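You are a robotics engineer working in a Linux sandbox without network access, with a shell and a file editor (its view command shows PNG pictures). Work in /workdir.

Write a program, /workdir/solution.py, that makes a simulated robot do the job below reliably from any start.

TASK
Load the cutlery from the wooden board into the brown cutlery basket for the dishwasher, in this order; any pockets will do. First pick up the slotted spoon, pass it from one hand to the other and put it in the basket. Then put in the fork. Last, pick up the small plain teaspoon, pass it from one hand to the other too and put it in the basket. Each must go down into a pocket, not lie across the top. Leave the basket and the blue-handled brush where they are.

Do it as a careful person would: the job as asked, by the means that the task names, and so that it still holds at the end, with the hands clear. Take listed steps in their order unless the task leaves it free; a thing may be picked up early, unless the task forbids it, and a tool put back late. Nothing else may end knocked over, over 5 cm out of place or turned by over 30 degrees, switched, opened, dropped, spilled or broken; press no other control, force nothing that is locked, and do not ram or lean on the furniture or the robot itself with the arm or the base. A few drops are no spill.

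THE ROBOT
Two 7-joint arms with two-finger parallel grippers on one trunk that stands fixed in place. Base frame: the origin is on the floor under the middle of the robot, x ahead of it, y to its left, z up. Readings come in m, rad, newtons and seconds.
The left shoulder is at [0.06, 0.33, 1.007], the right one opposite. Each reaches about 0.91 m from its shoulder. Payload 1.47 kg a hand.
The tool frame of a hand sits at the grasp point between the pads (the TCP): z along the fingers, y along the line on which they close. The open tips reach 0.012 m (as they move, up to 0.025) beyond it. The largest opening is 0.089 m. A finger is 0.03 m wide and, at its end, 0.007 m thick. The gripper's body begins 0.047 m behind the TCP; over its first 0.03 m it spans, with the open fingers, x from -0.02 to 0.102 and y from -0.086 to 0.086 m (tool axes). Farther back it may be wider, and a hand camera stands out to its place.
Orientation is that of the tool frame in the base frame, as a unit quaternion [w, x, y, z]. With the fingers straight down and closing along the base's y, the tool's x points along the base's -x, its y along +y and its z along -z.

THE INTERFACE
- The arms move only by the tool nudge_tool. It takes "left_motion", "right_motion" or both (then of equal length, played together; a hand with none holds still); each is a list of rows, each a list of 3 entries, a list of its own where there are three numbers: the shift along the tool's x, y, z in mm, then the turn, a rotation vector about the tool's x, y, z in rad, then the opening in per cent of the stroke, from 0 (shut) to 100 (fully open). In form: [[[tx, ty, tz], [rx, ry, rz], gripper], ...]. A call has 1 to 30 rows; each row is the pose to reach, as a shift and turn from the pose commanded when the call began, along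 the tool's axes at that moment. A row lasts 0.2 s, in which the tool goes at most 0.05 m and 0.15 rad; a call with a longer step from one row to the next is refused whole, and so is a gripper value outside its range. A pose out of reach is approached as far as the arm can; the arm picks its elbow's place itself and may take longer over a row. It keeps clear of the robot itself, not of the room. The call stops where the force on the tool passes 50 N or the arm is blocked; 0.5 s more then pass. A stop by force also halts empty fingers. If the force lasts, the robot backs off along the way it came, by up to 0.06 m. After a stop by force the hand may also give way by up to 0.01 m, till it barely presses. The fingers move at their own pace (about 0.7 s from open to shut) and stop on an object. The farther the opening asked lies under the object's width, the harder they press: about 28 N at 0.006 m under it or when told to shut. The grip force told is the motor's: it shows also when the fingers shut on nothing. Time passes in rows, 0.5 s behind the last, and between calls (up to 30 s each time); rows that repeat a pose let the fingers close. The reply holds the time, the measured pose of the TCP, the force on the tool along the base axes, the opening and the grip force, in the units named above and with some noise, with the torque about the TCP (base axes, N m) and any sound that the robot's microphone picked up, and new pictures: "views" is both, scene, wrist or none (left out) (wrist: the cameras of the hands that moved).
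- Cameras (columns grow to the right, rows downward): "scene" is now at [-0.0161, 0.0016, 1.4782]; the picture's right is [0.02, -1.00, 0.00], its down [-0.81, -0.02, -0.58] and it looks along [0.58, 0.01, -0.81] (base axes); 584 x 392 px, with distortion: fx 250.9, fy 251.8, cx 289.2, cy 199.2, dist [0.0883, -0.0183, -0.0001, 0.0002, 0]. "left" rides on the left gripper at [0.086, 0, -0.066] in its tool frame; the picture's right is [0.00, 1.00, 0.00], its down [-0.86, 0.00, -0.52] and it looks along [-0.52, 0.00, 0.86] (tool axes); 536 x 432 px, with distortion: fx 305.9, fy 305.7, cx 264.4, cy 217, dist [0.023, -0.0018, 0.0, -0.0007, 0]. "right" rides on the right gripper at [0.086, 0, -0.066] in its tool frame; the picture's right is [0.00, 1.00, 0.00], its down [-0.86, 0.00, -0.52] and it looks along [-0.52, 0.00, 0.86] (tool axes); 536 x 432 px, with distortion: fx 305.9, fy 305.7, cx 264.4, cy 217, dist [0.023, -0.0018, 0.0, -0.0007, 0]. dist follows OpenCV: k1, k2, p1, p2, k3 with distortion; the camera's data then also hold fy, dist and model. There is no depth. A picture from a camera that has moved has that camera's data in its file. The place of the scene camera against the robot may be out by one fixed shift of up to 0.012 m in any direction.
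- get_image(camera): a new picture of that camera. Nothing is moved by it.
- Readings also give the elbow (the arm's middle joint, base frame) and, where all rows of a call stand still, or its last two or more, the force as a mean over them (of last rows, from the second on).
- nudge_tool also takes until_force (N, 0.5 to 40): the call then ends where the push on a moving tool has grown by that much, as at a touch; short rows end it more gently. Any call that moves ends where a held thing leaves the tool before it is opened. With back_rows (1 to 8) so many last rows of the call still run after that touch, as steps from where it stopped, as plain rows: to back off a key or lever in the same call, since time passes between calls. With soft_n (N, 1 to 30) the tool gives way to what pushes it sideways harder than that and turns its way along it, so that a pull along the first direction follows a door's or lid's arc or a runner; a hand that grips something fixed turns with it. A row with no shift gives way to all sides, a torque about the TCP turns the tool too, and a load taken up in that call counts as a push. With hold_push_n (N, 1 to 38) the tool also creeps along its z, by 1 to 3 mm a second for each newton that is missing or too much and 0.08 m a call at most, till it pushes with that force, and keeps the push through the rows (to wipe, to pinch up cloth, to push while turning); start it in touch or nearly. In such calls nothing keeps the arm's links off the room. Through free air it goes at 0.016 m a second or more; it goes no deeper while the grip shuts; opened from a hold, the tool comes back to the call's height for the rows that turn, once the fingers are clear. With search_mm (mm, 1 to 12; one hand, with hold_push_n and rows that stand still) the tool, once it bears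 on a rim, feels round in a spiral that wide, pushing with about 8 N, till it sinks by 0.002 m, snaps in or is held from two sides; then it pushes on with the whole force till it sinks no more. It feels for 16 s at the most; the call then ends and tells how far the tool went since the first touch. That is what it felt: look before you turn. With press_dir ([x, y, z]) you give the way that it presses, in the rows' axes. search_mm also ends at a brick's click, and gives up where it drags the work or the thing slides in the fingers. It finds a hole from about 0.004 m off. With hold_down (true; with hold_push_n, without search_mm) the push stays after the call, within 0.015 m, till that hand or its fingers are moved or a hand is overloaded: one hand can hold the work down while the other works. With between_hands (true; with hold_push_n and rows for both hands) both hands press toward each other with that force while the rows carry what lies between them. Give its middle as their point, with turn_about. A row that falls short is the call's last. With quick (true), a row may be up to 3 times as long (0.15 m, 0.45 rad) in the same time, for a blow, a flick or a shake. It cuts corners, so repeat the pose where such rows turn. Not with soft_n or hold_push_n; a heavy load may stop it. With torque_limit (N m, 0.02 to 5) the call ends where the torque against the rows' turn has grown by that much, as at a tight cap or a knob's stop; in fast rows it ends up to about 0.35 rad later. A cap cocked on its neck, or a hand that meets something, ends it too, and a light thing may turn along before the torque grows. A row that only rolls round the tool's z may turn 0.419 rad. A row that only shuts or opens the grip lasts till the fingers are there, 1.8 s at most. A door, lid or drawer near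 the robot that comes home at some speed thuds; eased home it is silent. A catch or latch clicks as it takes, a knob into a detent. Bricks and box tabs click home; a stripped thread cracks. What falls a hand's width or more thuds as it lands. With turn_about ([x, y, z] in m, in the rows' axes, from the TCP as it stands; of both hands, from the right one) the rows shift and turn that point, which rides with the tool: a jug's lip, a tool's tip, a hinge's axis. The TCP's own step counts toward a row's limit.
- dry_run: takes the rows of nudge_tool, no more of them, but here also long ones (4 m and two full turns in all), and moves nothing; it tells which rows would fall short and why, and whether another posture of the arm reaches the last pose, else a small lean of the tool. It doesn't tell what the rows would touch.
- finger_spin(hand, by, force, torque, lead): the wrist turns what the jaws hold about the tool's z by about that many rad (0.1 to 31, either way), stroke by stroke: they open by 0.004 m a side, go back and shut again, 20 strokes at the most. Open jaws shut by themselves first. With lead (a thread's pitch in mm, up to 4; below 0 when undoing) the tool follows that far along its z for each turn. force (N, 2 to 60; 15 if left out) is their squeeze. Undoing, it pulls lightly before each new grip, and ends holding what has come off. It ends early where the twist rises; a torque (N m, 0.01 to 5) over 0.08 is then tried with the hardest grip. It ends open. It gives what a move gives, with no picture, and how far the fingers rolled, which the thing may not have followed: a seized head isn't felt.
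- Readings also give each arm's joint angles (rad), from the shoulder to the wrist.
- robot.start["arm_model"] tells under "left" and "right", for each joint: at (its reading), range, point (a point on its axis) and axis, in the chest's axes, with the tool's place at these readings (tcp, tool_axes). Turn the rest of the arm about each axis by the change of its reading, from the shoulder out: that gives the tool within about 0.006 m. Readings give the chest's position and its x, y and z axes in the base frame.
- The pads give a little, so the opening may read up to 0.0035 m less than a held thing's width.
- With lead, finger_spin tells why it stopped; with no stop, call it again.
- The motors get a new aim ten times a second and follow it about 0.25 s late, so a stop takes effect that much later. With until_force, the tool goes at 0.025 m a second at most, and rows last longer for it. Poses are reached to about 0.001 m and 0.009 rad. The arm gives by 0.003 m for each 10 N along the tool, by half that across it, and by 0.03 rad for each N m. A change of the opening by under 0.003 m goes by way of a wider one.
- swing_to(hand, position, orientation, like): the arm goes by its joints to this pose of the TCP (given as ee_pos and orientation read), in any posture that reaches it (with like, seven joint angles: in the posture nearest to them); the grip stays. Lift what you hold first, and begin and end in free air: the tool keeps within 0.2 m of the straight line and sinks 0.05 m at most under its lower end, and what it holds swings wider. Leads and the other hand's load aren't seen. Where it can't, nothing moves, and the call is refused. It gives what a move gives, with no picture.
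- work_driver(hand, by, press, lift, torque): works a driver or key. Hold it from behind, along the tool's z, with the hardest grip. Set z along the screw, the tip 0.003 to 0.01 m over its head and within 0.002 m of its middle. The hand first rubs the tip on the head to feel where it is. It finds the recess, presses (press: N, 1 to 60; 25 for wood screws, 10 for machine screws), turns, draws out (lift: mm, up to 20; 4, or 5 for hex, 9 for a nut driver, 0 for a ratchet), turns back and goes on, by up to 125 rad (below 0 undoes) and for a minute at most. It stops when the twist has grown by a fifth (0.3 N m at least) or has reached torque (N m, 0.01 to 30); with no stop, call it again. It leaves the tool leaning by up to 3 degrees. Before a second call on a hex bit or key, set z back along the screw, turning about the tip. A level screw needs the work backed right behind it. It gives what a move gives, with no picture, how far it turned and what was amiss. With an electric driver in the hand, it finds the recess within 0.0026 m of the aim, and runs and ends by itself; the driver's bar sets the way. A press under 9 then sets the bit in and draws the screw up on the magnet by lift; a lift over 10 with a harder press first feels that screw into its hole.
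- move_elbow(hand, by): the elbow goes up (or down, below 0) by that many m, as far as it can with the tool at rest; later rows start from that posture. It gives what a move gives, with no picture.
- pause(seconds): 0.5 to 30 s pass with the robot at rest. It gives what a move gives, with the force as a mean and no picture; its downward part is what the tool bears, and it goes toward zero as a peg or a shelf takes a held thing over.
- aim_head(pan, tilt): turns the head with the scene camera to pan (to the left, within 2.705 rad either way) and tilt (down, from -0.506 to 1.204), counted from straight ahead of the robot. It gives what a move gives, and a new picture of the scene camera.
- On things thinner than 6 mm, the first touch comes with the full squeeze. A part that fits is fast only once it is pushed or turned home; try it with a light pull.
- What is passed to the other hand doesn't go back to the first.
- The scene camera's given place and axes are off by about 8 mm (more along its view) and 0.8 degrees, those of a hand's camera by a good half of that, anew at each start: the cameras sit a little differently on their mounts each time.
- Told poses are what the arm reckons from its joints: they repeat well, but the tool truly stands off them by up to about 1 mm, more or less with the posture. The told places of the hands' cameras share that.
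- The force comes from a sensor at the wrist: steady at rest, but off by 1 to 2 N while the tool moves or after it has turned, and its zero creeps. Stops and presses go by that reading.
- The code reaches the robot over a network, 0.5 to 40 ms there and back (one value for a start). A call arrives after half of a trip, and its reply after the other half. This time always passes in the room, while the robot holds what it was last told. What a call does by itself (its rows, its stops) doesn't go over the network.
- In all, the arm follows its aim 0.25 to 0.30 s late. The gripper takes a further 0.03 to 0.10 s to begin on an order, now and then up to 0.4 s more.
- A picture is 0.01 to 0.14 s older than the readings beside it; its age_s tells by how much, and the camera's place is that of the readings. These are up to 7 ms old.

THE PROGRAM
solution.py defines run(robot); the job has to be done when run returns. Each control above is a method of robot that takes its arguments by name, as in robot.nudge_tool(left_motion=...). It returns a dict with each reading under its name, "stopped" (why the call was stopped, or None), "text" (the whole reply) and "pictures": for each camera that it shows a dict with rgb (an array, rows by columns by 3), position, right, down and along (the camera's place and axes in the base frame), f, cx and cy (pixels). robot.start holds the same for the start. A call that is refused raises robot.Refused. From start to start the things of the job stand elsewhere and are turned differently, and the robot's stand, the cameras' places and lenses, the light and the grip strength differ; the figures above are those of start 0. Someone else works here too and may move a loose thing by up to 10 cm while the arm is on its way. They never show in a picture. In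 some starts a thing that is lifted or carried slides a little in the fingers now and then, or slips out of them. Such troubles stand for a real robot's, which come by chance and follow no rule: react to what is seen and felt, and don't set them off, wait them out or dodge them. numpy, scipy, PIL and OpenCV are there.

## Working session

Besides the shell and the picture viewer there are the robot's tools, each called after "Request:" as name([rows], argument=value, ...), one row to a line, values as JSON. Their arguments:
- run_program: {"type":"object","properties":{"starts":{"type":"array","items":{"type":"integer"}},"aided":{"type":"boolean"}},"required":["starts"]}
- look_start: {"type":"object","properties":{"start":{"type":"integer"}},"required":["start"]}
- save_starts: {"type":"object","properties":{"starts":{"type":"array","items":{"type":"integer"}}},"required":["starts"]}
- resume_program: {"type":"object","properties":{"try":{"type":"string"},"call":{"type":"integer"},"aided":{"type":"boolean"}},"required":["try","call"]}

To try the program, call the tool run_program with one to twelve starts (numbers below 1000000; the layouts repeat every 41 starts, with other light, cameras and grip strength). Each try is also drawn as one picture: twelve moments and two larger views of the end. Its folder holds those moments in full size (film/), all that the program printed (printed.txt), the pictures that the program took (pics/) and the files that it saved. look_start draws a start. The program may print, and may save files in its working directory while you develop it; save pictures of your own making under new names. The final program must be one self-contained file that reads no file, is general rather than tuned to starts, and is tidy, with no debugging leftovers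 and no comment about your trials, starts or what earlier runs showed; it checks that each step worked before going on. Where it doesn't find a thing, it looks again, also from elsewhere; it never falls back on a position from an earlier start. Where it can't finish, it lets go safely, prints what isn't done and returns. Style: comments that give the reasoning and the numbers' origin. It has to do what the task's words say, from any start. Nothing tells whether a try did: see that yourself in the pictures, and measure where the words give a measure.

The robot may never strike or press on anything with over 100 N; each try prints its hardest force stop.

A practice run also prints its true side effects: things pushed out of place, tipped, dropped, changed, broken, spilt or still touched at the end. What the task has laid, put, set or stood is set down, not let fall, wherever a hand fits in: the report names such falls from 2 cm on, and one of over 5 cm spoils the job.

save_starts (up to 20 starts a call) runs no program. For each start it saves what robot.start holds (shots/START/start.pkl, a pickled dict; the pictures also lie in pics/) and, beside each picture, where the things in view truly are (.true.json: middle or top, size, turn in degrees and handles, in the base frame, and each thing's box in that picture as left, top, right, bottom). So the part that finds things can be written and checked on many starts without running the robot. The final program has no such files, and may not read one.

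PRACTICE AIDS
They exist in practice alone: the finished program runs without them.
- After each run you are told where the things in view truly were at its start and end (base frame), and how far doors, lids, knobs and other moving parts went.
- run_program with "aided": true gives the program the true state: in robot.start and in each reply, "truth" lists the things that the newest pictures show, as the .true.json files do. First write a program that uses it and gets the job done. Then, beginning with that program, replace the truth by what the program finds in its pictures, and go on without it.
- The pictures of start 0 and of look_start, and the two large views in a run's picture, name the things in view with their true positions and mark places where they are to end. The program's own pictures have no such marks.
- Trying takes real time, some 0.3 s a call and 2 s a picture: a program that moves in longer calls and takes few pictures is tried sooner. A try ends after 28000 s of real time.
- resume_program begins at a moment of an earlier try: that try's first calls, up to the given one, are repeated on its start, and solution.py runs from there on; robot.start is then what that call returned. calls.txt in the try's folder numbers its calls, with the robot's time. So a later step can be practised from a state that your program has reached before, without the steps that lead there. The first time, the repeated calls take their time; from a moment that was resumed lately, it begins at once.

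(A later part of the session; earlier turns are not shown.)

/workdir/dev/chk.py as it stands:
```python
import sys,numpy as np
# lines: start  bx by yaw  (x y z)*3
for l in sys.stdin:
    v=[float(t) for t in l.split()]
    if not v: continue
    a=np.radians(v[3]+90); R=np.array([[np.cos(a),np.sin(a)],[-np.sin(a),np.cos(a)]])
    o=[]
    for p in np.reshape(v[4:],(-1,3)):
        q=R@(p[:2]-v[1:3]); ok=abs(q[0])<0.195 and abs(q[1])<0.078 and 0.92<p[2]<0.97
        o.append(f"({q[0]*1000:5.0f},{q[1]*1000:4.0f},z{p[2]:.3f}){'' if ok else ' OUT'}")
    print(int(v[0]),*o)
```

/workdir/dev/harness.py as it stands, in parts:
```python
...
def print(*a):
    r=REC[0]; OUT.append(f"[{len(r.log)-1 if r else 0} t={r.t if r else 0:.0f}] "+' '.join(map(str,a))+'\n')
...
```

View /workdir/runs/040_start319/film.png

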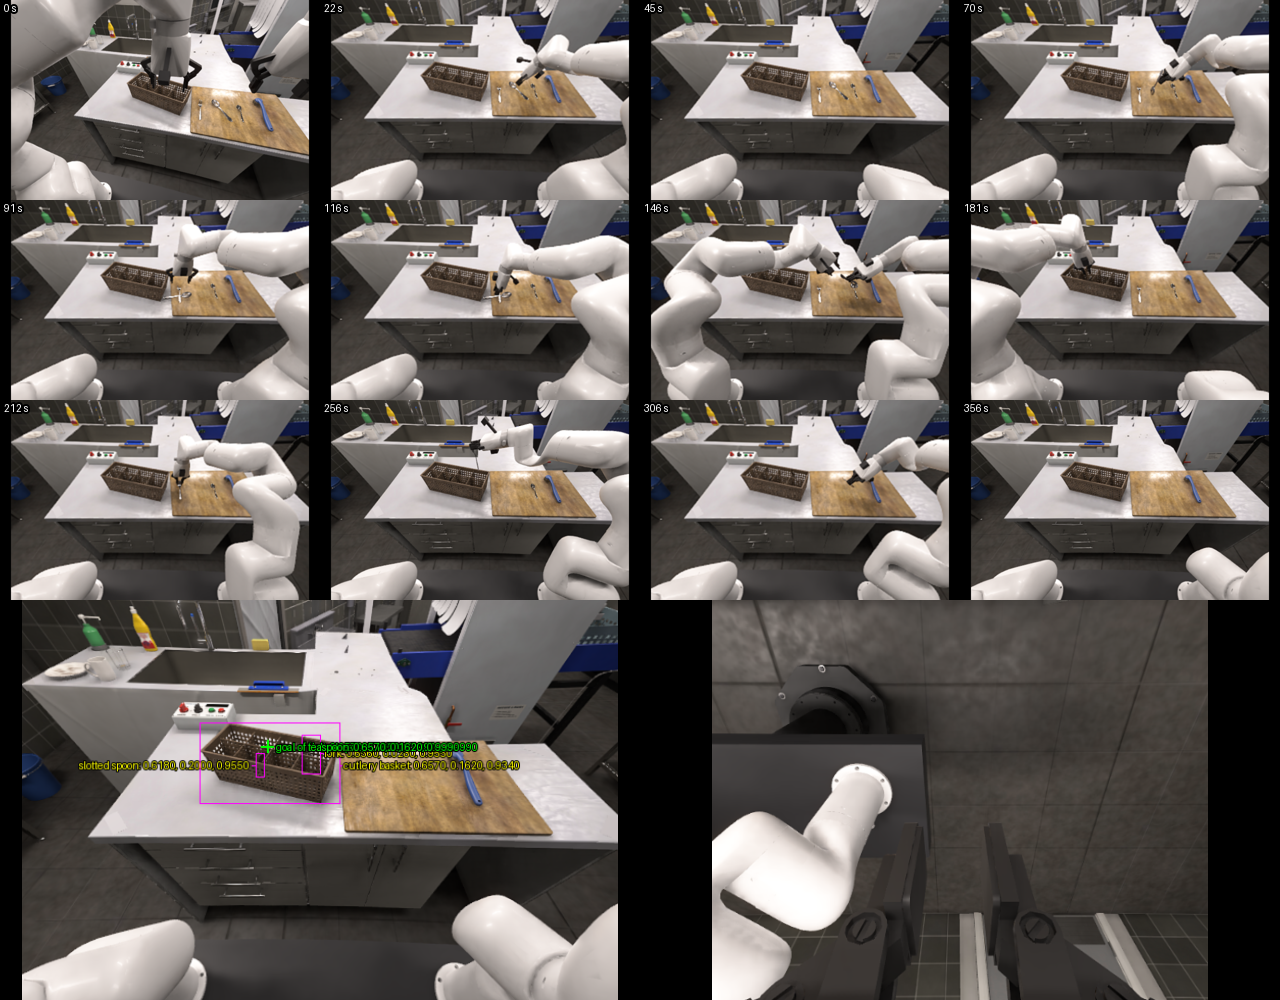

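Request:
run_program(starts=[324,325,326,327,328,329,330,331,332,333,334,335])

```text
start 324: the program ran to its end; ended at 243 s after 134 calls; force stops 0; side effects: none; picture: runs/041_start324/film.png
truly, at the start (base frame, m): slotted spoon middle [0.56, -0.217, 0.89], turned -32.0 degrees; cutlery basket middle [0.664, 0.234, 0.934], turned -65.0 degrees; fork middle [0.59, -0.108, 0.89], turned 0.0 degrees; teaspoon middle [0.67, -0.338, 0.887], turned 0.0 degrees
truly, at the end (base frame, m): slotted spoon middle [0.568, 0.26, 0.957], turned 4.0 degrees; cutlery basket middle [0.664, 0.234, 0.934], turned -65.0 degrees; fork middle [0.634, 0.163, 0.944], turned -83.0 degrees; teaspoon middle [0.537, 0.112, 0.935], turned 57.0 degrees
truly, parts that move: left bench cupboard door turns from 0 (shut) to 108 (open) degrees: 0 at the start, 0 to 0 on the way, 0 at the end; right bench cupboard door turns from 0 (shut) to 108 (open) degrees: 0 at the start, 0 to 0 on the way, 0 at the end; top bench drawer unit drawer slides from 0 (shut) to 475 (open) mm: 0 at the start, 0 to 0 on the way, 0 at the end
slotted spoon: in the basket
fork: in the basket
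teaspoon: in the basket

start 325: the program ran to its end; ended at 379 s after 228 calls; force stops 0; side effects: none; picture: runs/041_start325/film.png
truly, at the start (base frame, m): slotted spoon middle [0.569, -0.199, 0.89], turned -82.0 degrees; cutlery basket middle [0.682, 0.314, 0.934], turned -92.0 degrees; fork middle [0.646, 0.005, 0.89], turned -141.0 degrees; teaspoon middle [0.704, -0.22, 0.887], turned 0.0 degrees
truly, at the end (base frame, m): slotted spoon middle [0.623, 0.289, 0.949], turned -24.0 degrees; cutlery basket middle [0.682, 0.314, 0.934], turned -92.0 degrees; fork middle [0.639, 0.352, 0.938], turned -33.0 degrees; teaspoon middle [0.516, 0.375, 0.935], turned -37.0 degrees
truly, parts that move: left bench cupboard door turns from 0 (shut) to 108 (open) degrees: 0 at the start, 0 to 0 on the way, 0 at the end; top bench drawer unit drawer slides from 0 (shut) to 475 (open) mm: 0 at the start, 0 to 0 on the way, 0 at the end; second bench drawer unit drawer slides from 0 (shut) to 475 (open) mm: 0 at the start, 0 to 0 on the way, 0 at the end
slotted spoon: in the basket
fork: in the basket
teaspoon: it slipped out of the right hand
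teaspoon: it slipped out of the right hand
teaspoon: it slipped out of the right hand
teaspoon: in the basket

start 326: the program ran to its end; ended at 267 s after 157 calls; force stops 0; side effects: none; picture: runs/041_start326/film.png
truly, at the start (base frame, m): slotted spoon middle [0.527, -0.204, 0.89], turned -169.0 degrees; cutlery basket middle [0.6, 0.262, 0.934], turned -29.0 degrees; fork middle [0.562, -0.077, 0.89], turned 43.0 degrees; teaspoon middle [0.62, -0.304, 0.887], turned 0.0 degrees
truly, at the end (base frame, m): slotted spoon middle [0.555, 0.315, 0.957], turned 43.0 degrees; cutlery basket middle [0.6, 0.262, 0.934], turned -29.0 degrees; fork middle [0.569, 0.134, 0.956], turned 62.0 degrees; teaspoon middle [0.49, 0.18, 0.937], turned -75.0 degrees
truly, parts that move: right bench cupboard door turns from 0 (shut) to 108 (open) degrees: 0 at the start, 0 to 0 on the way, 0 at the end; top bench drawer unit drawer slides from 0 (shut) to 475 (open) mm: 0 at the start, 0 to 0 on the way, 0 at the end; left bench cupboard door turns from 0 (shut) to 108 (open) degrees: 0 at the start, 0 to 0 on the way, 0 at the end
slotted spoon: it slipped out of the right hand
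slotted spoon: in the basket
fork: in the basket
teaspoon: in the basket

start 327: the program ran to its end; ended at 340 s after 188 calls; force stops 0; side effects: none; picture: runs/041_start327/film.png
truly, at the start (base frame, m): slotted spoon middle [0.684, -0.157, 0.89], turned 129.0 degrees; cutlery basket middle [0.671, 0.258, 0.934], turned -27.0 degrees; fork middle [0.689, -0.03, 0.89], turned -174.0 degrees; teaspoon middle [0.67, -0.306, 0.887], turned 0.0 degrees
truly, at the end (base frame, m): slotted spoon middle [0.599, 0.211, 0.962], turned 22.0 degrees; cutlery basket middle [0.671, 0.258, 0.934], turned -27.0 degrees; fork middle [0.717, 0.395, 0.959], turned -26.0 degrees; teaspoon middle [0.547, 0.143, 0.931], turned 38.0 degrees
truly, parts that move: left bench cupboard door turns from 0 (shut) to 108 (open) degrees: 0 at the start, 0 to 0 on the way, 0 at the end; right bench cupboard door turns from 0 (shut) to 108 (open) degrees: 0 at the start, 0 to 0 on the way, 0 at the end; top bench drawer unit drawer slides from 0 (shut) to 475 (open) mm: 0 at the start, 0 to 0 on the way, 0 at the end; red stop button slides from 0 (shut) to 4 (open) mm: -0 at the start, -0 to -0 on the way, -0 at the end; green wash button slides from 0 (shut) to 4 (open) mm: -0 at the start, -0 to -0 on the way, -0 at the end; belt switch turns from 0 (shut) to 50 (open) degrees: 0 at the start, 0 to 0 on the way, 0 at the end; second bench drawer unit drawer slides from 0 (shut) to 475 (open) mm: 0 at the start, 0 to 0 on the way, 0 at the end; main switch turns from 0 (shut) to 90 (open) degrees: 0 at the start, 0 to 0 on the way, 0 at the end
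slotted spoon: it slipped out of the right hand
slotted spoon: it slipped out of the right hand
slotted spoon: in the basket
fork: in the basket
teaspoon: in the basket

start 328: the program ran to its end; ended at 376 s after 209 calls; force stops 0; side effects: none; picture: runs/041_start328/film.png
truly, at the start (base frame, m): slotted spoon middle [0.456, -0.289, 0.89], turned -34.0 degrees; cutlery basket middle [0.55, 0.15, 0.934], turned 145.0 degrees; fork middle [0.441, -0.189, 0.89], turned 0.0 degrees; teaspoon middle [0.57, -0.409, 0.887], turned 0.0 degrees
truly, at the end (base frame, m): slotted spoon middle [0.567, 0.286, 0.957], turned 31.0 degrees; cutlery basket middle [0.55, 0.15, 0.934], turned 146.0 degrees; fork middle [0.547, 0.212, 0.94], turned 85.0 degrees; teaspoon middle [0.528, 0.017, 0.938], turned -174.0 degrees
truly, parts that move: right bench cupboard door turns from 0 (shut) to 108 (open) degrees: 0 at the start, 0 to 0 on the way, 0 at the end; top bench drawer unit drawer slides from 0 (shut) to 475 (open) mm: 0 at the start, 0 to 0 on the way, 0 at the end; red stop button slides from 0 (shut) to 4 (open) mm: -0 at the start, -0 to -0 on the way, -0 at the end
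slotted spoon: in the basket
fork: it slipped out of the right hand
fork: it slipped out of the right hand
fork: in the basket
teaspoon: in the basket

start 329: the program ran to its end; ended at 508 s after 275 calls; force stops 0; side effects: none; picture: runs/041_start329/film.png
truly, at the start (base frame, m): slotted spoon middle [0.605, -0.286, 0.89], turned -178.0 degrees; cutlery basket middle [0.559, 0.111, 0.934], turned 101.0 degrees; fork middle [0.507, -0.093, 0.89], turned 23.0 degrees; teaspoon middle [0.62, -0.35, 0.887], turned 0.0 degrees
truly, at the end (base frame, m): slotted spoon middle [0.57, 0.179, 0.956], turned -9.0 degrees; cutlery basket middle [0.559, 0.111, 0.934], turned 101.0 degrees; fork middle [0.608, 0.101, 0.959], turned 104.0 degrees; teaspoon middle [0.527, 0.068, 0.935], turned -170.0 degrees
truly, parts that move: right bench cupboard door turns from 0 (shut) to 108 (open) degrees: 0 at the start, 0 to 0 on the way, 0 at the end; top bench drawer unit drawer slides from 0 (shut) to 475 (open) mm: 0 at the start, 0 to 0 on the way, 0 at the end; left bench cupboard door turns from 0 (shut) to 108 (open) degrees: 0 at the start, 0 to 0 on the way, 0 at the end
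slotted spoon: in the basket
fork: it slipped out of the right hand
fork: in the basket
teaspoon: it slipped out of the left hand
teaspoon: it slipped out of the left hand
teaspoon: it lay awkwardly, and has been laid down anew
teaspoon: in the basket

start 330: the program ran to its end; ended at 372 s after 216 calls; force stops 0; side effects: none; picture: runs/041_start330/film.png
truly, at the start (base frame, m): slotted spoon middle [0.634, -0.009, 0.89], turned 141.0 degrees; cutlery basket middle [0.565, 0.465, 0.934], turned 157.0 degrees; fork middle [0.526, 0.124, 0.889], turned 16.0 degrees; teaspoon middle [0.67, -0.119, 0.887], turned 0.0 degrees; large wooden board middle [0.69, -0.109, 0.874], turned -90.0 degrees
truly, at the end (base frame, m): slotted spoon middle [0.643, 0.58, 0.949], turned 44.0 degrees; cutlery basket middle [0.565, 0.465, 0.934], turned 157.0 degrees; fork middle [0.576, 0.621, 0.945], turned 157.0 degrees; teaspoon middle [0.556, 0.395, 0.938], turned 36.0 degrees
truly, parts that move: top bench drawer unit drawer slides from 0 (shut) to 475 (open) mm: 0 at the start, 0 to 0 on the way, 0 at the end; left bench cupboard door turns from 0 (shut) to 108 (open) degrees: 0 at the start, 0 to 0 on the way, 0 at the end; second bench drawer unit drawer slides from 0 (shut) to 475 (open) mm: 0 at the start, 0 to 0 on the way, 0 at the end
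slotted spoon: in the basket
fork: it slipped out of the left hand
fork: in the basket
teaspoon: it slipped out of the right hand
teaspoon: it slipped out of the right hand
teaspoon: in the basket

start 331: the program ran to its end; ended at 424 s after 253 calls; force stops 0; side effects: none; picture: runs/041_start331/film.png
truly, at the start (base frame, m): slotted spoon middle [0.587, -0.244, 0.89], turned 153.0 degrees; cutlery basket middle [0.585, 0.101, 0.934], turned 79.0 degrees; fork middle [0.641, -0.099, 0.89], turned -6.0 degrees; teaspoon middle [0.62, -0.359, 0.887], turned 0.0 degrees
truly, at the end (base frame, m): slotted spoon middle [0.623, 0.122, 0.953], turned 24.0 degrees; cutlery basket middle [0.585, 0.101, 0.934], turned 79.0 degrees; fork middle [0.631, 0.071, 0.959], turned 79.0 degrees; teaspoon middle [0.524, 0.17, 0.934], turned -43.0 degrees
truly, parts that move: right bench cupboard door turns from 0 (shut) to 108 (open) degrees: 0 at the start, 0 to 0 on the way, 0 at the end; top bench drawer unit drawer slides from 0 (shut) to 475 (open) mm: 0 at the start, 0 to 0 on the way, 0 at the end
slotted spoon: stopped in row 19 (right hand): the held thing left the tool; the commanded pose is now the measured one
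slotted spoon: in the basket
fork: it slipped out of the right hand
fork: it slipped out of the right hand
fork: it slipped out of the right hand
fork: in the basket
teaspoon: in the basket

start 332: the program ran to its end; ended at 235 s after 129 calls; force stops 0; side effects: none; picture: runs/041_start332/film.png
truly, at the start (base frame, m): slotted spoon middle [0.49, 0.024, 0.89], turned 0.0 degrees; cutlery basket middle [0.486, 0.518, 0.934], turned 169.0 degrees; fork middle [0.525, 0.099, 0.89], turned 169.0 degrees; teaspoon middle [0.57, -0.096, 0.887], turned 0.0 degrees; large wooden board middle [0.59, -0.086, 0.874], turned -90.0 degrees; dish brush middle [0.59, -0.216, 0.9], turned 0.0 degrees
truly, at the end (base frame, m): slotted spoon middle [0.52, 0.552, 0.949], turned 56.0 degrees; cutlery basket middle [0.486, 0.518, 0.934], turned 169.0 degrees; fork middle [0.475, 0.574, 0.959], turned -11.0 degrees; teaspoon middle [0.494, 0.393, 0.941], turned -78.0 degrees
truly, parts that move: top bench drawer unit drawer slides from 0 (shut) to 475 (open) mm: 0 at the start, 0 to 0 on the way, 0 at the end; left bench cupboard door turns from 0 (shut) to 108 (open) degrees: 0 at the start, 0 to 0 on the way, 0 at the end; second bench drawer unit drawer slides from 0 (shut) to 475 (open) mm: 0 at the start, 0 to 0 on the way, 0 at the end
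slotted spoon: in the basket
fork: in the basket
teaspoon: in the basket

start 333: the program ran to its end; ended at 243 s after 129 calls; force stops 0; side effects: none; picture: runs/041_start333/film.png
truly, at the start (base frame, m): slotted spoon middle [0.655, 0.046, 0.89], turned 176.0 degrees; cutlery basket middle [0.641, 0.602, 0.934], turned -67.0 degrees; fork middle [0.57, 0.202, 0.89], turned 127.0 degrees; teaspoon middle [0.62, -0.024, 0.887], turned 0.0 degrees; large wooden board middle [0.64, -0.014, 0.874], turned -90.0 degrees; dish brush middle [0.64, -0.144, 0.9], turned 0.0 degrees
truly, at the end (base frame, m): slotted spoon middle [0.597, 0.556, 0.949], turned 1.0 degrees; cutlery basket middle [0.641, 0.602, 0.934], turned -67.0 degrees; fork middle [0.587, 0.618, 0.938], turned -7.0 degrees; teaspoon middle [0.497, 0.519, 0.936], turned 0.0 degrees
truly, parts that move: top bench drawer unit drawer slides from 0 (shut) to 475 (open) mm: 0 at the start, 0 to 0 on the way, 0 at the end; second bench drawer unit drawer slides from 0 (shut) to 475 (open) mm: 0 at the start, 0 to 0 on the way, 0 at the end; belt switch turns from 0 (shut) to 50 (open) degrees: 0 at the start, 0 to 0 on the way, 0 at the end; green wash button slides from 0 (shut) to 4 (open) mm: -0 at the start, -0 to -0 on the way, -0 at the end; main switch turns from 0 (shut) to 90 (open) degrees: 0 at the start, 0 to 0 on the way, 0 at the end; left bench cupboard door turns from 0 (shut) to 108 (open) degrees: 0 at the start, 0 to 0 on the way, 0 at the end
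slotted spoon: in the basket
fork: in the basket
teaspoon: in the basket

start 334: the program ran to its end; ended at 451 s after 264 calls; force stops 0; side effects: none; picture: runs/041_start334/film.png
truly, at the start (base frame, m): slotted spoon middle [0.476, -0.262, 0.89], turned 111.0 degrees; cutlery basket middle [0.64, 0.321, 0.934], turned -80.0 degrees; fork middle [0.553, -0.083, 0.89], turned -149.0 degrees; teaspoon middle [0.62, -0.32, 0.887], turned 0.0 degrees
truly, at the end (base frame, m): slotted spoon middle [0.608, 0.277, 0.952], turned 73.0 degrees; cutlery basket middle [0.64, 0.321, 0.934], turned -80.0 degrees; fork middle [0.561, 0.331, 0.955], turned -129.0 degrees; teaspoon middle [0.483, 0.271, 0.935], turned -14.0 degrees
truly, parts that move: right bench cupboard door turns from 0 (shut) to 108 (open) degrees: 0 at the start, 0 to 0 on the way, 0 at the end; top bench drawer unit drawer slides from 0 (shut) to 475 (open) mm: 0 at the start, 0 to 0 on the way, 0 at the end; second bench drawer unit drawer slides from 0 (shut) to 475 (open) mm: 0 at the start, 0 to 0 on the way, 0 at the end; left bench cupboard door turns from 0 (shut) to 108 (open) degrees: 0 at the start, 0 to 0 on the way, 0 at the end; red stop button slides from 0 (shut) to 4 (open) mm: -0 at the start, -0 to -0 on the way, -0 at the end
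slotted spoon: it slipped out of the right hand
slotted spoon: it slipped out of the left hand
slotted spoon: in the basket
fork: it slipped out of the left hand
fork: in the basket
teaspoon: it slipped out of the right hand
teaspoon: in the basket

start 335: the program ran to its end; ended at 245 s after 131 calls; force stops 0; side effects: none; picture: runs/041_start335/film.png
truly, at the start (base frame, m): slotted spoon middle [0.451, -0.023, 0.89], turned -170.0 degrees; cutlery basket middle [0.564, 0.339, 0.934], turned 142.0 degrees; fork middle [0.562, 0.051, 0.89], turned 178.0 degrees; teaspoon middle [0.57, -0.187, 0.887], turned 0.0 degrees; large wooden board middle [0.59, -0.177, 0.874], turned -90.0 degrees
truly, at the end (base frame, m): slotted spoon middle [0.544, 0.392, 0.951], turned 6.0 degrees; cutlery basket middle [0.564, 0.339, 0.934], turned 142.0 degrees; fork middle [0.531, 0.206, 0.957], turned 8.0 degrees; teaspoon middle [0.449, 0.272, 0.936], turned -73.0 degrees
truly, parts that move: left bench cupboard door turns from 0 (shut) to 108 (open) degrees: 0 at the start, 0 to 0 on the way, 0 at the end; top bench drawer unit drawer slides from 0 (shut) to 475 (open) mm: 0 at the start, 0 to 0 on the way, 0 at the end; red stop button slides from 0 (shut) to 4 (open) mm: -0 at the start, -0 to -0 on the way, -0 at the end; second bench drawer unit drawer slides from 0 (shut) to 475 (open) mm: 0 at the start, 0 to 0 on the way, 0 at the end; green wash button slides from 0 (shut) to 4 (open) mm: -0 at the start, -0 to -0 on the way, -0 at the end
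slotted spoon: in the basket
fork: in the basket
teaspoon: in the basket
```

```bash
cd /workdir; python3 dev/chk.py <<'E'
324 .664 .234 -65 .568 .26 .957 .634 .163 .944 .537 .112 .935
325 .682 .314 -92 .623 .289 .949 .639 .352 .938 .516 .375 .935
326 .6 .262 -29 .555 .315 .957 .569 .134 .956 .49 .18 .937
327 .671 .258 -27 .599 .211 .962 .717 .395 .959 .547 .143 .931
328 .55 .15 146 .567 .286 .957 .547 .212 .94 .528 .017 .938
329 .559 .111 101 .57 .179 .956 .608 .101 .959 .527 .068 .935
330 .565 .465 157 .643 .58 .949 .576 .621 .945 .556 .395 .938
331 .585 .101 79 .623 .122 .953 .631 .071 .959 .524 .17 .934
332 .486 .518 169 .52 .552 .949 .475 .574 .959 .494 .393 .941
333 .641 .602 -67 .597 .556 .949 .587 .618 .938 .497 .519 .936
334 .64 .321 -80 .608 .277 .952 .561 .331 .955 .483 .271 .935
335 .564 .339 142 .544 .392 .951 .531 .206 .957 .449 .272 .936
E
```

```text
324 (  -76,  64,z0.957) (  -57, -52,z0.944) ( -167, -57,z0.935)
325 (  -58, -27,z0.949) (  -44,  36,z0.938) ( -168,  55,z0.935)
326 (   25,  65,z0.957) ( -127, -35,z0.956) ( -125,  56,z0.937)
327 (  -75,  43,z0.962) (  143,  21,z0.959) ( -159,  58,z0.931)
328 ( -122, -62,z0.957) (  -50, -37,z0.940) (  123,  56,z0.938)
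329 (  -24, -65,z0.956) (  -46,  19,z0.959) (   40,  36,z0.935)
330 ( -136,  27,z0.949) ( -148, -51,z0.945) (   68,  19,z0.938)
331 (  -33, -28,z0.953) (  -51,  21,z0.959) (   73, -56,z0.934)
332 (  -40,  27,z0.949) (  -53, -21,z0.959) (  121,  32,z0.941)
333 (  -58, -25,z0.949) (  -43,  36,z0.938) ( -165, -20,z0.936)
334 (  -39, -38,z0.952) (  -76,  24,z0.955) ( -163, -22,z0.935)
335 (  -29, -48,z0.951) (  125,  56,z0.957) (  124, -49,z0.936)
```

Request:
run_program(starts=[336,337,338,339,340,50417,123456,271828,654321,987650])

```text
start 336: the program ran to its end; ended at 439 s after 258 calls; force stops 0; side effects: none; picture: runs/042_start336/film.png
truly, at the start (base frame, m): slotted spoon middle [0.495, 0.07, 0.89], turned -9.0 degrees; cutlery basket middle [0.572, 0.528, 0.934], turned 49.0 degrees; fork middle [0.605, 0.214, 0.89], turned 154.0 degrees; teaspoon middle [0.62, -0.041, 0.887], turned 0.0 degrees
truly, at the end (base frame, m): slotted spoon middle [0.57, 0.465, 0.947], turned -11.0 degrees; cutlery basket middle [0.572, 0.528, 0.934], turned 49.0 degrees; fork middle [0.553, 0.59, 0.938], turned 166.0 degrees; teaspoon middle [0.485, 0.671, 0.93], turned -79.0 degrees
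truly, parts that move: top bench drawer unit drawer slides from 0 (shut) to 475 (open) mm: 0 at the start, 0 to 0 on the way, 0 at the end; left bench cupboard door turns from 0 (shut) to 108 (open) degrees: 0 at the start, 0 to 0 on the way, 0 at the end; second bench drawer unit drawer slides from 0 (shut) to 475 (open) mm: 0 at the start, 0 to 0 on the way, 0 at the end
slotted spoon: it slipped out of the right hand
slotted spoon: it slipped out of the right hand
slotted spoon: in the basket
fork: in the basket
teaspoon: it is not where it was
teaspoon: it slipped out of the right hand
teaspoon: in the basket

start 337: the program ran to its end; ended at 266 s after 148 calls; force stops 0; side effects: none; picture: runs/042_start337/film.png
truly, at the start (base frame, m): slotted spoon middle [0.539, 0.048, 0.89], turned -166.0 degrees; cutlery basket middle [0.541, 0.443, 0.934], turned 83.0 degrees; fork middle [0.401, 0.168, 0.89], turned 89.0 degrees; teaspoon middle [0.57, -0.047, 0.887], turned 0.0 degrees; large wooden board middle [0.59, -0.037, 0.874], turned -90.0 degrees; dish brush middle [0.59, -0.167, 0.9], turned 0.0 degrees
truly, at the end (base frame, m): slotted spoon middle [0.556, 0.41, 0.965], turned -52.0 degrees; cutlery basket middle [0.541, 0.443, 0.934], turned 83.0 degrees; fork middle [0.503, 0.481, 0.938], turned -34.0 degrees; teaspoon middle [0.371, 0.444, 0.937], turned -44.0 degrees
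truly, parts that move: top bench drawer unit drawer slides from 0 (shut) to 475 (open) mm: 0 at the start, 0 to 0 on the way, 0 at the end; left bench cupboard door turns from 0 (shut) to 108 (open) degrees: 0 at the start, 0 to 0 on the way, 0 at the end; red stop button slides from 0 (shut) to 4 (open) mm: -0 at the start, -0 to -0 on the way, -0 at the end; green wash button slides from 0 (shut) to 4 (open) mm: -0 at the start, -0 to -0 on the way, -0 at the end; second bench drawer unit drawer slides from 0 (shut) to 475 (open) mm: 0 at the start, 0 to 0 on the way, 0 at the end; belt switch turns from 0 (shut) to 50 (open) degrees: 0 at the start, 0 to 0 on the way, 0 at the end
slotted spoon: in the basket
fork: in the basket
teaspoon: in the basket

start 338: the program ran to its end; ended at 246 s after 142 calls; force stops 0; side effects: none; picture: runs/042_start338/film.png
truly, at the start (base frame, m): slotted spoon middle [0.428, -0.126, 0.89], turned 18.0 degrees; cutlery basket middle [0.502, 0.394, 0.934], turned 179.0 degrees; fork middle [0.587, 0.004, 0.89], turned -160.0 degrees; teaspoon middle [0.535, -0.22, 0.887], turned 0.0 degrees
truly, at the end (base frame, m): slotted spoon middle [0.567, 0.374, 0.959], turned -116.0 degrees; cutlery basket middle [0.502, 0.394, 0.934], turned 179.0 degrees; fork middle [0.558, 0.528, 0.943], turned -48.0 degrees; teaspoon middle [0.457, 0.562, 0.932], turned -41.0 degrees
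truly, parts that move: right bench cupboard door turns from 0 (shut) to 108 (open) degrees: 0 at the start, 0 to 0 on the way, 0 at the end; top bench drawer unit drawer slides from 0 (shut) to 475 (open) mm: 0 at the start, 0 to 0 on the way, 0 at the end; left bench cupboard door turns from 0 (shut) to 108 (open) degrees: 0 at the start, 0 to 0 on the way, 0 at the end; belt switch turns from 0 (shut) to 50 (open) degrees: 0 at the start, 0 to 0 on the way, 0 at the end; green wash button slides from 0 (shut) to 4 (open) mm: -0 at the start, -0 to -0 on the way, -0 at the end; red stop button slides from 0 (shut) to 4 (open) mm: -0 at the start, -0 to -0 on the way, -0 at the end; main switch turns from 0 (shut) to 90 (open) degrees: 0 at the start, 0 to 0 on the way, 0 at the end; second bench drawer unit drawer slides from 0 (shut) to 475 (open) mm: 0 at the start, 0 to 0 on the way, 0 at the end
slotted spoon: in the basket
fork: in the basket
teaspoon: in the basket

start 339: the program ran to its end; ended at 231 s after 131 calls; force stops 0; side effects: none; picture: runs/042_start339/film.png
truly, at the start (base frame, m): slotted spoon middle [0.541, -0.198, 0.89], turned 13.0 degrees; cutlery basket middle [0.488, 0.255, 0.934], turned -42.0 degrees; fork middle [0.45, -0.068, 0.89], turned 147.0 degrees; teaspoon middle [0.57, -0.289, 0.887], turned 0.0 degrees
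truly, at the end (base frame, m): slotted spoon middle [0.587, 0.272, 0.959], turned -164.0 degrees; cutlery basket middle [0.488, 0.255, 0.934], turned -42.0 degrees; fork middle [0.506, 0.306, 0.959], turned -40.0 degrees; teaspoon middle [0.554, 0.411, 0.931], turned -102.0 degrees
truly, parts that move: right bench cupboard door turns from 0 (shut) to 108 (open) degrees: 0 at the start, 0 to 0 on the way, 0 at the end; top bench drawer unit drawer slides from 0 (shut) to 475 (open) mm: 0 at the start, 0 to 0 on the way, 0 at the end; red stop button slides from 0 (shut) to 4 (open) mm: -0 at the start, -0 to -0 on the way, -0 at the end; green wash button slides from 0 (shut) to 4 (open) mm: -0 at the start, -0 to -0 on the way, -0 at the end; belt switch turns from 0 (shut) to 50 (open) degrees: 0 at the start, 0 to 0 on the way, 0 at the end; main switch turns from 0 (shut) to 90 (open) degrees: 0 at the start, 0 to 0 on the way, 0 at the end; second bench drawer unit drawer slides from 0 (shut) to 475 (open) mm: 0 at the start, 0 to 0 on the way, 0 at the end; left bench cupboard door turns from 0 (shut) to 108 (open) degrees: 0 at the start, 0 to 0 on the way, 0 at the end
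slotted spoon: in the basket
fork: in the basket
teaspoon: in the basket

start 340: the program ran to its end; ended at 235 s after 130 calls; force stops 0; side effects: none; picture: runs/042_start340/film.png
truly, at the start (base frame, m): slotted spoon middle [0.589, -0.048, 0.89], turned 178.0 degrees; cutlery basket middle [0.581, 0.311, 0.934], turned -85.0 degrees; fork middle [0.461, -0.033, 0.89], turned 93.0 degrees; teaspoon middle [0.567, -0.22, 0.887], turned 0.0 degrees; large wooden board middle [0.587, -0.21, 0.874], turned -90.0 degrees; dish brush middle [0.587, -0.339, 0.9], turned 0.0 degrees
truly, at the end (base frame, m): slotted spoon middle [0.543, 0.276, 0.949], turned -136.0 degrees; cutlery basket middle [0.581, 0.311, 0.934], turned -85.0 degrees; fork middle [0.525, 0.328, 0.959], turned -84.0 degrees; teaspoon middle [0.414, 0.353, 0.933], turned -25.0 degrees
truly, parts that move: left bench cupboard door turns from 0 (shut) to 108 (open) degrees: 0 at the start, 0 to 0 on the way, 0 at the end; top bench drawer unit drawer slides from 0 (shut) to 475 (open) mm: 0 at the start, 0 to 0 on the way, 0 at the end; second bench drawer unit drawer slides from 0 (shut) to 475 (open) mm: 0 at the start, 0 to 0 on the way, 0 at the end; right bench cupboard door turns from 0 (shut) to 108 (open) degrees: 0 at the start, 0 to 0 on the way, 0 at the end
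slotted spoon: in the basket
fork: in the basket
teaspoon: in the basket

start 50417: the program ran to its end; ended at 250 s after 136 calls; force stops 0; side effects: none; picture: runs/042_start50417/film.png
truly, at the start (base frame, m): slotted spoon middle [0.556, -0.186, 0.89], turned 180.0 degrees; cutlery basket middle [0.603, 0.21, 0.934], turned 1.0 degrees; fork middle [0.547, -0.072, 0.89], turned -1.0 degrees; teaspoon middle [0.67, -0.328, 0.887], turned 0.0 degrees
truly, at the end (base frame, m): slotted spoon middle [0.632, 0.179, 0.953], turned -52.0 degrees; cutlery basket middle [0.603, 0.21, 0.934], turned 1.0 degrees; fork middle [0.552, 0.153, 0.945], turned -178.0 degrees; teaspoon middle [0.543, 0.374, 0.934], turned -51.0 degrees
truly, parts that move: right bench cupboard door turns from 0 (shut) to 108 (open) degrees: 0 at the start, 0 to 0 on the way, 0 at the end; top bench drawer unit drawer slides from 0 (shut) to 475 (open) mm: 0 at the start, 0 to 0 on the way, 0 at the end; left bench cupboard door turns from 0 (shut) to 108 (open) degrees: 0 at the start, 0 to 0 on the way, 0 at the end; second bench drawer unit drawer slides from 0 (shut) to 475 (open) mm: 0 at the start, 0 to 0 on the way, 0 at the end
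slotted spoon: in the basket
fork: in the basket
teaspoon: in the basket

start 123456: the program ran to its end; ended at 436 s after 266 calls; force stops 0; side effects: teaspoon on the floor; teaspoon was dropped, not set down; teaspoon was let fall 6 cm into its place; picture: runs/042_start123456/film.png
truly, at the start (base frame, m): slotted spoon middle [0.655, 0.046, 0.89], turned 176.0 degrees; cutlery basket middle [0.641, 0.602, 0.934], turned -67.0 degrees; fork middle [0.57, 0.202, 0.89], turned 127.0 degrees; teaspoon middle [0.62, -0.024, 0.887], turned 0.0 degrees; large wooden board middle [0.64, -0.014, 0.874], turned -90.0 degrees; dish brush middle [0.64, -0.144, 0.9], turned 0.0 degrees
truly, at the end (base frame, m): slotted spoon middle [0.594, 0.551, 0.951], turned -9.0 degrees; cutlery basket middle [0.641, 0.602, 0.934], turned -67.0 degrees; fork middle [0.565, 0.626, 0.945], turned 123.0 degrees; teaspoon middle [0.41, 0.39, 0.007], turned -104.0 degrees
truly, parts that move: top bench drawer unit drawer slides from 0 (shut) to 475 (open) mm: 0 at the start, 0 to 0 on the way, -0 at the end; second bench drawer unit drawer slides from 0 (shut) to 475 (open) mm: 0 at the start, 0 to 0 on the way, 0 at the end; belt switch turns from 0 (shut) to 50 (open) degrees: 0 at the start, 0 to 0 on the way, 0 at the end; green wash button slides from 0 (shut) to 4 (open) mm: -0 at the start, -0 to -0 on the way, -0 at the end; red stop button slides from 0 (shut) to 4 (open) mm: -0 at the start, -0 to -0 on the way, -0 at the end; main switch turns from 0 (shut) to 90 (open) degrees: 0 at the start, 0 to 0 on the way, 0 at the end; left bench cupboard door turns from 0 (shut) to 108 (open) degrees: 0 at the start, 0 to 0 on the way, 0 at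 the end
slotted spoon: in the basket
fork: it slipped out of the left hand
fork: it slipped out of the left hand
fork: not confirmed; it fell over the basket and lies nowhere else
teaspoon: it slipped out of the right hand
teaspoon: it slipped out of the left hand
teaspoon: not confirmed; it fell over the basket and lies nowhere else

start 271828: the program ran to its end; ended at 242 s after 143 calls; force stops 0; side effects: none; picture: runs/042_start271828/film.png
truly, at the start (base frame, m): slotted spoon middle [0.527, -0.204, 0.89], turned -169.0 degrees; cutlery basket middle [0.6, 0.262, 0.934], turned -29.0 degrees; fork middle [0.562, -0.077, 0.89], turned 43.0 degrees; teaspoon middle [0.62, -0.304, 0.887], turned 0.0 degrees
truly, at the end (base frame, m): slotted spoon middle [0.557, 0.314, 0.956], turned 37.0 degrees; cutlery basket middle [0.6, 0.262, 0.934], turned -29.0 degrees; fork middle [0.569, 0.133, 0.956], turned 66.0 degrees; teaspoon middle [0.495, 0.18, 0.936], turned -64.0 degrees
truly, parts that move: right bench cupboard door turns from 0 (shut) to 108 (open) degrees: 0 at the start, 0 to 0 on the way, 0 at the end; top bench drawer unit drawer slides from 0 (shut) to 475 (open) mm: 0 at the start, 0 to 0 on the way, 0 at the end; left bench cupboard door turns from 0 (shut) to 108 (open) degrees: 0 at the start, 0 to 0 on the way, 0 at the end
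slotted spoon: in the basket
fork: in the basket
teaspoon: in the basket

start 654321: the program ran to its end; ended at 237 s after 128 calls; force stops 0; side effects: none; picture: runs/042_start654321/film.png
truly, at the start (base frame, m): slotted spoon middle [0.634, -0.009, 0.89], turned 141.0 degrees; cutlery basket middle [0.565, 0.465, 0.934], turned 156.0 degrees; fork middle [0.526, 0.124, 0.889], turned 16.0 degrees; teaspoon middle [0.67, -0.119, 0.887], turned 0.0 degrees; large wooden board middle [0.69, -0.109, 0.874], turned -90.0 degrees
truly, at the end (base frame, m): slotted spoon middle [0.642, 0.581, 0.949], turned 46.0 degrees; cutlery basket middle [0.565, 0.465, 0.934], turned 156.0 degrees; fork middle [0.602, 0.605, 0.959], turned -25.0 degrees; teaspoon middle [0.565, 0.382, 0.939], turned 66.0 degrees
truly, parts that move: top bench drawer unit drawer slides from 0 (shut) to 475 (open) mm: 0 at the start, 0 to 0 on the way, 0 at the end; left bench cupboard door turns from 0 (shut) to 108 (open) degrees: 0 at the start, 0 to 0 on the way, 0 at the end; belt switch turns from 0 (shut) to 50 (open) degrees: 0 at the start, 0 to 0 on the way, 0 at the end; main switch turns from 0 (shut) to 90 (open) degrees: 0 at the start, 0 to 0 on the way, 0 at the end; second bench drawer unit drawer slides from 0 (shut) to 475 (open) mm: 0 at the start, 0 to 0 on the way, 0 at the end
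slotted spoon: in the basket
fork: in the basket
teaspoon: in the basket

start 987650: the program ran to its end; ended at 264 s after 147 calls; force stops 0; side effects: none; picture: runs/042_start987650/film.png
truly, at the start (base frame, m): slotted spoon middle [0.605, -0.286, 0.89], turned -178.0 degrees; cutlery basket middle [0.559, 0.111, 0.934], turned 101.0 degrees; fork middle [0.507, -0.093, 0.89], turned 23.0 degrees; teaspoon middle [0.62, -0.35, 0.887], turned 0.0 degrees
truly, at the end (base frame, m): slotted spoon middle [0.568, 0.178, 0.957], turned -10.0 degrees; cutlery basket middle [0.559, 0.111, 0.934], turned 101.0 degrees; fork middle [0.606, 0.098, 0.959], turned 101.0 degrees; teaspoon middle [0.497, 0.077, 0.938], turned -17.0 degrees
truly, parts that move: right bench cupboard door turns from 0 (shut) to 108 (open) degrees: 0 at the start, 0 to 0 on the way, 0 at the end; top bench drawer unit drawer slides from 0 (shut) to 475 (open) mm: 0 at the start, 0 to 0 on the way, 0 at the end; left bench cupboard door turns from 0 (shut) to 108 (open) degrees: 0 at the start, 0 to 0 on the way, 0 at the end
slotted spoon: in the basket
fork: in the basket
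teaspoon: in the basket
```

View /workdir/runs/042_start123456/film.png

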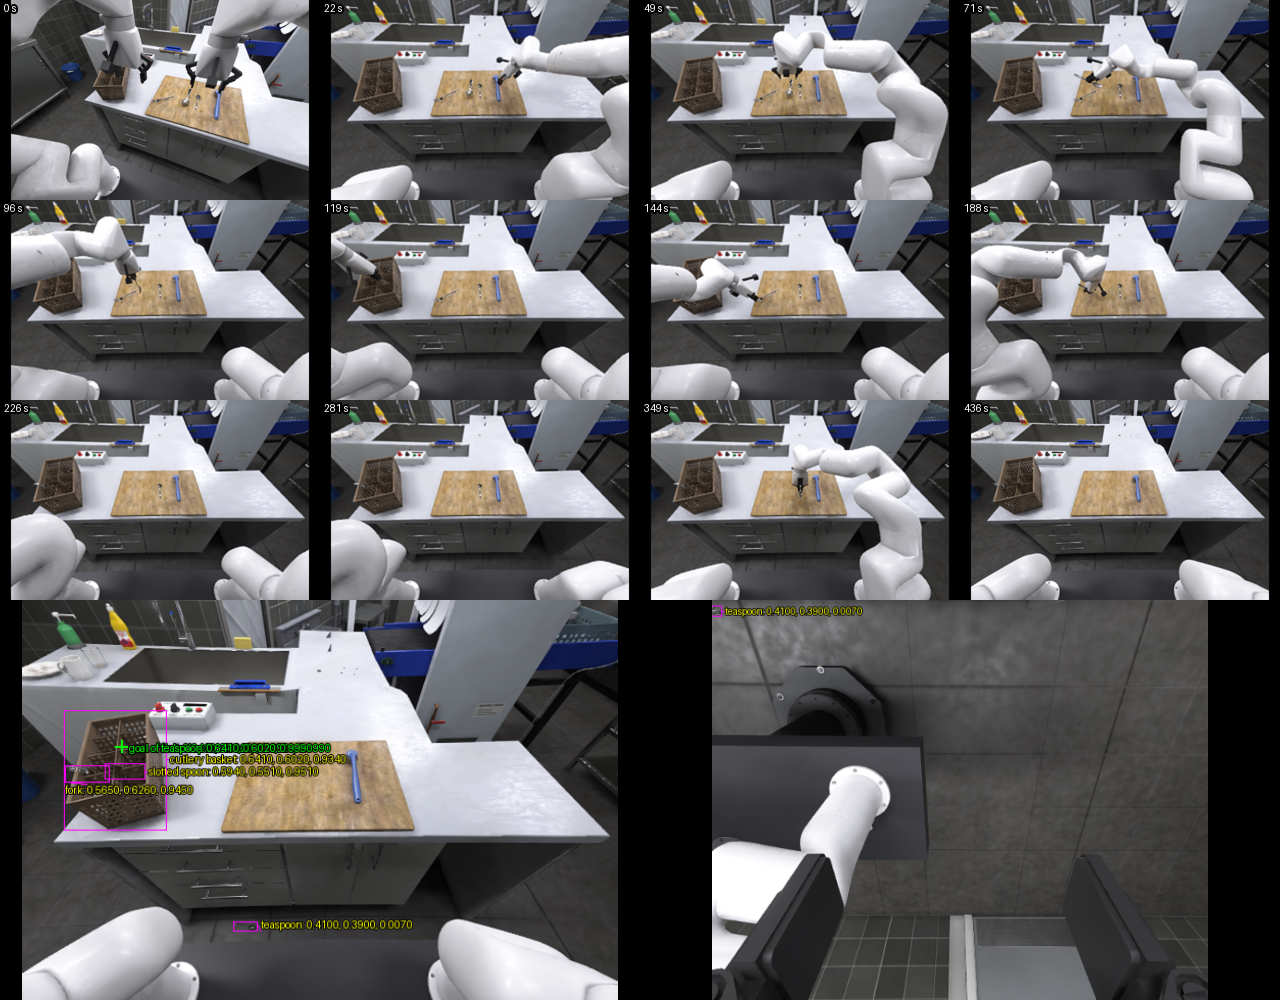

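```bash
cd /workdir; sed -n 195,240p runs/042_start123456/calls.txt | tr '\n' ';'; ls runs/042_start123456/pics | grep png | tail -20 | tr '\n' ' '; python3 dev/chk.py <<'E'
336 .572 .528 49 .57 .465 .947 .553 .59 .938 .485 .671 .93
337 .541 .443 83 .556 .41 .965 .503 .481 .938 .371 .444 .937
338 .502 .394 179 .567 .374 .959 .558 .528 .943 .457 .562 .932
339 .488 .255 -42 .587 .272 .959 .506 .306 .959 .554 .411 .931
340 .581 .311 -85 .543 .276 .949 .525 .328 .959 .414 .353 .933
50417 .603 .21 1 .632 .179 .953 .552 .153 .945 .543 .374 .934
123456 .641 .602 -67 .594 .551 .951 .565 .626 .945 .41 .39 .007
271828 .6 .262 -29 .557 .314 .956 .569 .133 .956 .495 .18 .936
654321 .565 .465 156 .642 .581 .949 .602 .605 .959 .565 .382 .939
987650 .559 .111 101 .568 .178 .957 .606 .098 .959 .497 .077 .938
E
cat dev/harness.py
```

```text
195 336.6 s nudge_tool;196 336.6 s get_image;197 336.7 s dry_run;198 338.6 s nudge_tool;199 338.6 s get_image;200 339.5 s dry_run;201 342.6 s nudge_tool;202 342.6 s get_image;203 344.8 s nudge_tool;204 346.7 s nudge_tool;205 348.7 s nudge_tool;206 349.5 s nudge_tool;207 349.6 s dry_run;208 353.3 s nudge_tool;209 353.4 s dry_run;210 357.2 s nudge_tool;211 360.1 s nudge_tool;212 362.1 s nudge_tool;213 363.2 s nudge_tool;214 365.0 s nudge_tool;215 365.2 s dry_run;216 370.4 s nudge_tool;217 371.5 s move_elbow;218 371.6 s dry_run;219 374.4 s nudge_tool;220 374.4 s dry_run;221 377.6 s nudge_tool;222 377.7 s dry_run;223 379.8 s nudge_tool;224 379.8 s get_image;225 380.5 s dry_run;226 382.6 s nudge_tool;227 383.8 s move_elbow;228 384.0 s dry_run;229 388.9 s nudge_tool;230 388.9 s get_image;231 389.8 s dry_run;232 394.0 s nudge_tool;233 394.1 s dry_run;234 397.6 s nudge_tool;235 397.6 s get_image;236 398.5 s dry_run;237 402.1 s nudge_tool;238 402.2 s dry_run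;239 406.3 s nudge_tool;240 406.3 s get_image;191_right.png 199_right.png 204_right.png 217_left.png 225_right.png 228_right.png 231_right.png 234_right.png 237_right.png 261_left.png 267_right.png 273_left.png 278_right.png 283_left.png 287_left.png 290_left.png 293_left.png 296_left.png 299_left.png 303_left.png 336 (  -40,  49,z0.947) (   55, -34,z0.938) (  159, -51,z0.930)
337 (  -19,  31,z0.965) (   42, -33,z0.938) (  169,  20,z0.937)
338 (   19,  65,z0.959) ( -135,  54,z0.943) ( -167, -48,z0.932)
339 (   79, -62,z0.959) (   50,  21,z0.959) (  160,  55,z0.931)
340 (  -41, -32,z0.949) (  -54,  22,z0.959) ( -163,  56,z0.933)
50417 (  -32, -28,z0.953) (  -56,  52,z0.945) (  165,  57,z0.934)
123456 (  -63, -29,z0.951) (  -61,  52,z0.945) ( -295,-105,z0.007) OUT
271828 (   25,  63,z0.956) ( -128, -35,z0.956) ( -123,  52,z0.936)
654321 ( -137,  23,z0.949) ( -143, -23,z0.959) (   76,  34,z0.939)
987650 (  -22, -64,z0.957) (  -44,  22,z0.959) (   67,  22,z0.938)


# ======================= dev harness =======================
import pickle, time, traceback, functools, builtins
OUT=[]; REC=[None]
def print(*a):
    r=REC[0]; OUT.append(f"[{len(r.log)-1 if r else 0} t={r.t if r else 0:.0f}] "+' '.join(map(str,a))+'\n')
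class Rec:
    def __init__(s,r): s._r=r; s.start=r.start; s.Refused=r.Refused; s.log=[('start',{},r.start)]; s.T={}; s.t=0; s.notes=[]; s.note(r.start)
    def note(s,rep):
        for t in rep.get('truth',[]): s.T[t['name']]=t
        s.t=rep.get('t',s.t)
    def __getattr__(s,n):
        f=getattr(s._r,n)
        def g(**kw):
            if n=='nudge_tool': inject(s,kw)
            rep=f(**kw); s.log.append((n,kw,rep)); s.note(rep); return rep
        return g
INJECT=[0.0,0]; JOB=[None]
def inject(s,kw):
    j=JOB[0]; a=j and j.holder()
    if 'rng' not in vars(s): s.rng=np.random.default_rng(int(s.start['pictures']['scene']['rgb'].sum())); s.drops={}
    rows=a and kw.get(a.side+'_motion')
    if rows and len(rows)>7 and 'until_force' not in kw and s.drops.get((a,a.piece),0)<INJECT[1] and s.rng.random()<INJECT[0]:
        k=s.rng.integers(0,len(rows)-3); s.drops[a,a.piece]=s.drops.get((a,a.piece),0)+1
        del rows[k+6:]
        rows+=[list(rows[-1]) for _ in range(min(k+9,30)-len(rows))]
        for r in rows[k:-3]: r[2]=100*(a.opening+0.012)/STROKE
        print('INJECT',a.side,k)
_ji=Job.__init__
def _jinit(s,r): _ji(s,r); JOB[0]=s
Job.__init__=_jinit
def traced(owner,name,show=None):
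    f=getattr(owner,name) if not isinstance(owner,dict) else owner[name]
    @functools.wraps(f)
    def g(*a,**k):
        t0=time.process_time(); r=f(*a,**k)
        print('  .',name,show(r,*a,**k) if show else '',f'cpu={time.process_time()-t0:.1f}'); return r
    if isinstance(owner,dict): owner[name]=g
    else: setattr(owner,name,g)
def mm(v): return np.round(np.asarray(v)*1000).astype(int).tolist()
def pstr(P): return f"{mm(P[:3,3])} yaw {yaw_of(P[:,0])/DEG:.1f}"
def _pieces(r,job,pics,centre,within):
    import copy
    c=job.counter
    REC[0].notes.append(('pieces',len(REC[0].log)-1,[(p.data,p.pose,p.hidden,p._cast) for p in pics],c.board.copy(),c.basket.copy(),centre,within,[p.name for p in PIECES if p not in c.loaded],copy.deepcopy(REC[0].T)))
    s=f"views {len(pics)}"
    for p,P in r.items():
        t=REC[0].T.get(p.name); m=apply(P,p.middle)
        s+=f" | {p.name[:4]} {mm(m)} yaw {yaw_of(P[:,0])/DEG:.0f} pitch {np.arcsin(P[2,0])/DEG:.0f} roll {np.arctan2(P[2,1],P[2,2])/DEG:.0f}"
        if t: s+=f" err {mm(m-t['centre'])} {wrap(yaw_of(P[:,0])-t['yaw']*DEG)/DEG:.0f} tilt {t['tilt']}"
    return s
_pi=Picture.__init__
def _pinit(s,data,pose,cast): _pi(s,data,pose,cast); s._cast=cast
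Picture.__init__=_pinit
traced(globals(),'find_box',lambda r,*a:f"{pstr(r[0])} seen {r[1]:.2f}")
traced(Job,'spot_pieces',_pieces)
traced(Job,'survey',lambda r,j:f"board {pstr(j.counter.board)} basket {pstr(j.counter.basket)} TRUE {[(t['centre'],t['yaw']) for n,t in REC[0].T.items() if 'board' in n or 'basket' in n]}")
traced(Job,'choose_grip',lambda r,j,p:f"{r[0].side} place {r[1].place} side/lean/cant {np.round(np.array(r[1][1:4])/DEG).tolist()} play {r[1].play}")
traced(Arm,'take',lambda r,a,p,*x:f"{a.side} {p.name} w={a.opening*1000:.1f} at {mm(a.pose[:3,3])}")
traced(Arm,'touch',lambda r,a,*g,**k:f"{a.side} hit={r} left {mm((inv(a.pose)@g[-1])[:3,3])} w={a.opening*1000:.1f}")
for n in ('pass_over','lay_down','turn_upright'): traced(Job,n)
traced(Arm,'drag',lambda r,a,s,**k:f'{mm(s)} at {mm(a.pose[:3,3])} z {np.round(a.pose[:3,2],2)} x {np.round(a.pose[:3,0],2)}')
traced(Job,'put_in',lambda r,j,a:str({p.name:k for p,k in j.counter.loaded.items()}))
def _mb(r,j):
    REC[0].notes.append(('basket',len(REC[0].log)-1,(r.data,r.pose,r.hidden,r._cast),j.counter.basket.copy(),{p.name:k for p,k in j.counter.loaded.items()})); return ''
traced(Job,'measure_basket',_mb)
traced(Job,'still_lies',lambda r,*a:str(r))
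def _hp(r,j,rep):
    if j.counter: REC[0].notes.append(('head',len(REC[0].log)-1,(r.data,r.pose,r.hidden,r._cast),j.counter.basket.copy()))
    return ''
traced(Job,'head_picture',_hp)
_run=run
def run(robot):
    REC[0]=robot=Rec(robot)
    try: _run(robot)
    except Exception: print(traceback.format_exc())
    finally:
        print('END cpu',round(time.process_time()))
        pickle.dump((robot.log,robot.notes),open('log.pkl','wb')); open('out.txt','w').write(''.join(OUT))
```

```bash
cd /workdir; cp solution.py dev/final_v2.py; cat > solution.py <<'E'
def run(robot):
    s = robot.start
    print(s["t"], s["stopped"], s["left_ee_pos"], s["left_orientation"], s["left_grip_width"])
    print([l for l in s["text"].splitlines() if "sound" in l or "heard" in l or "thud" in l])
E
```

```text
(no output)
```

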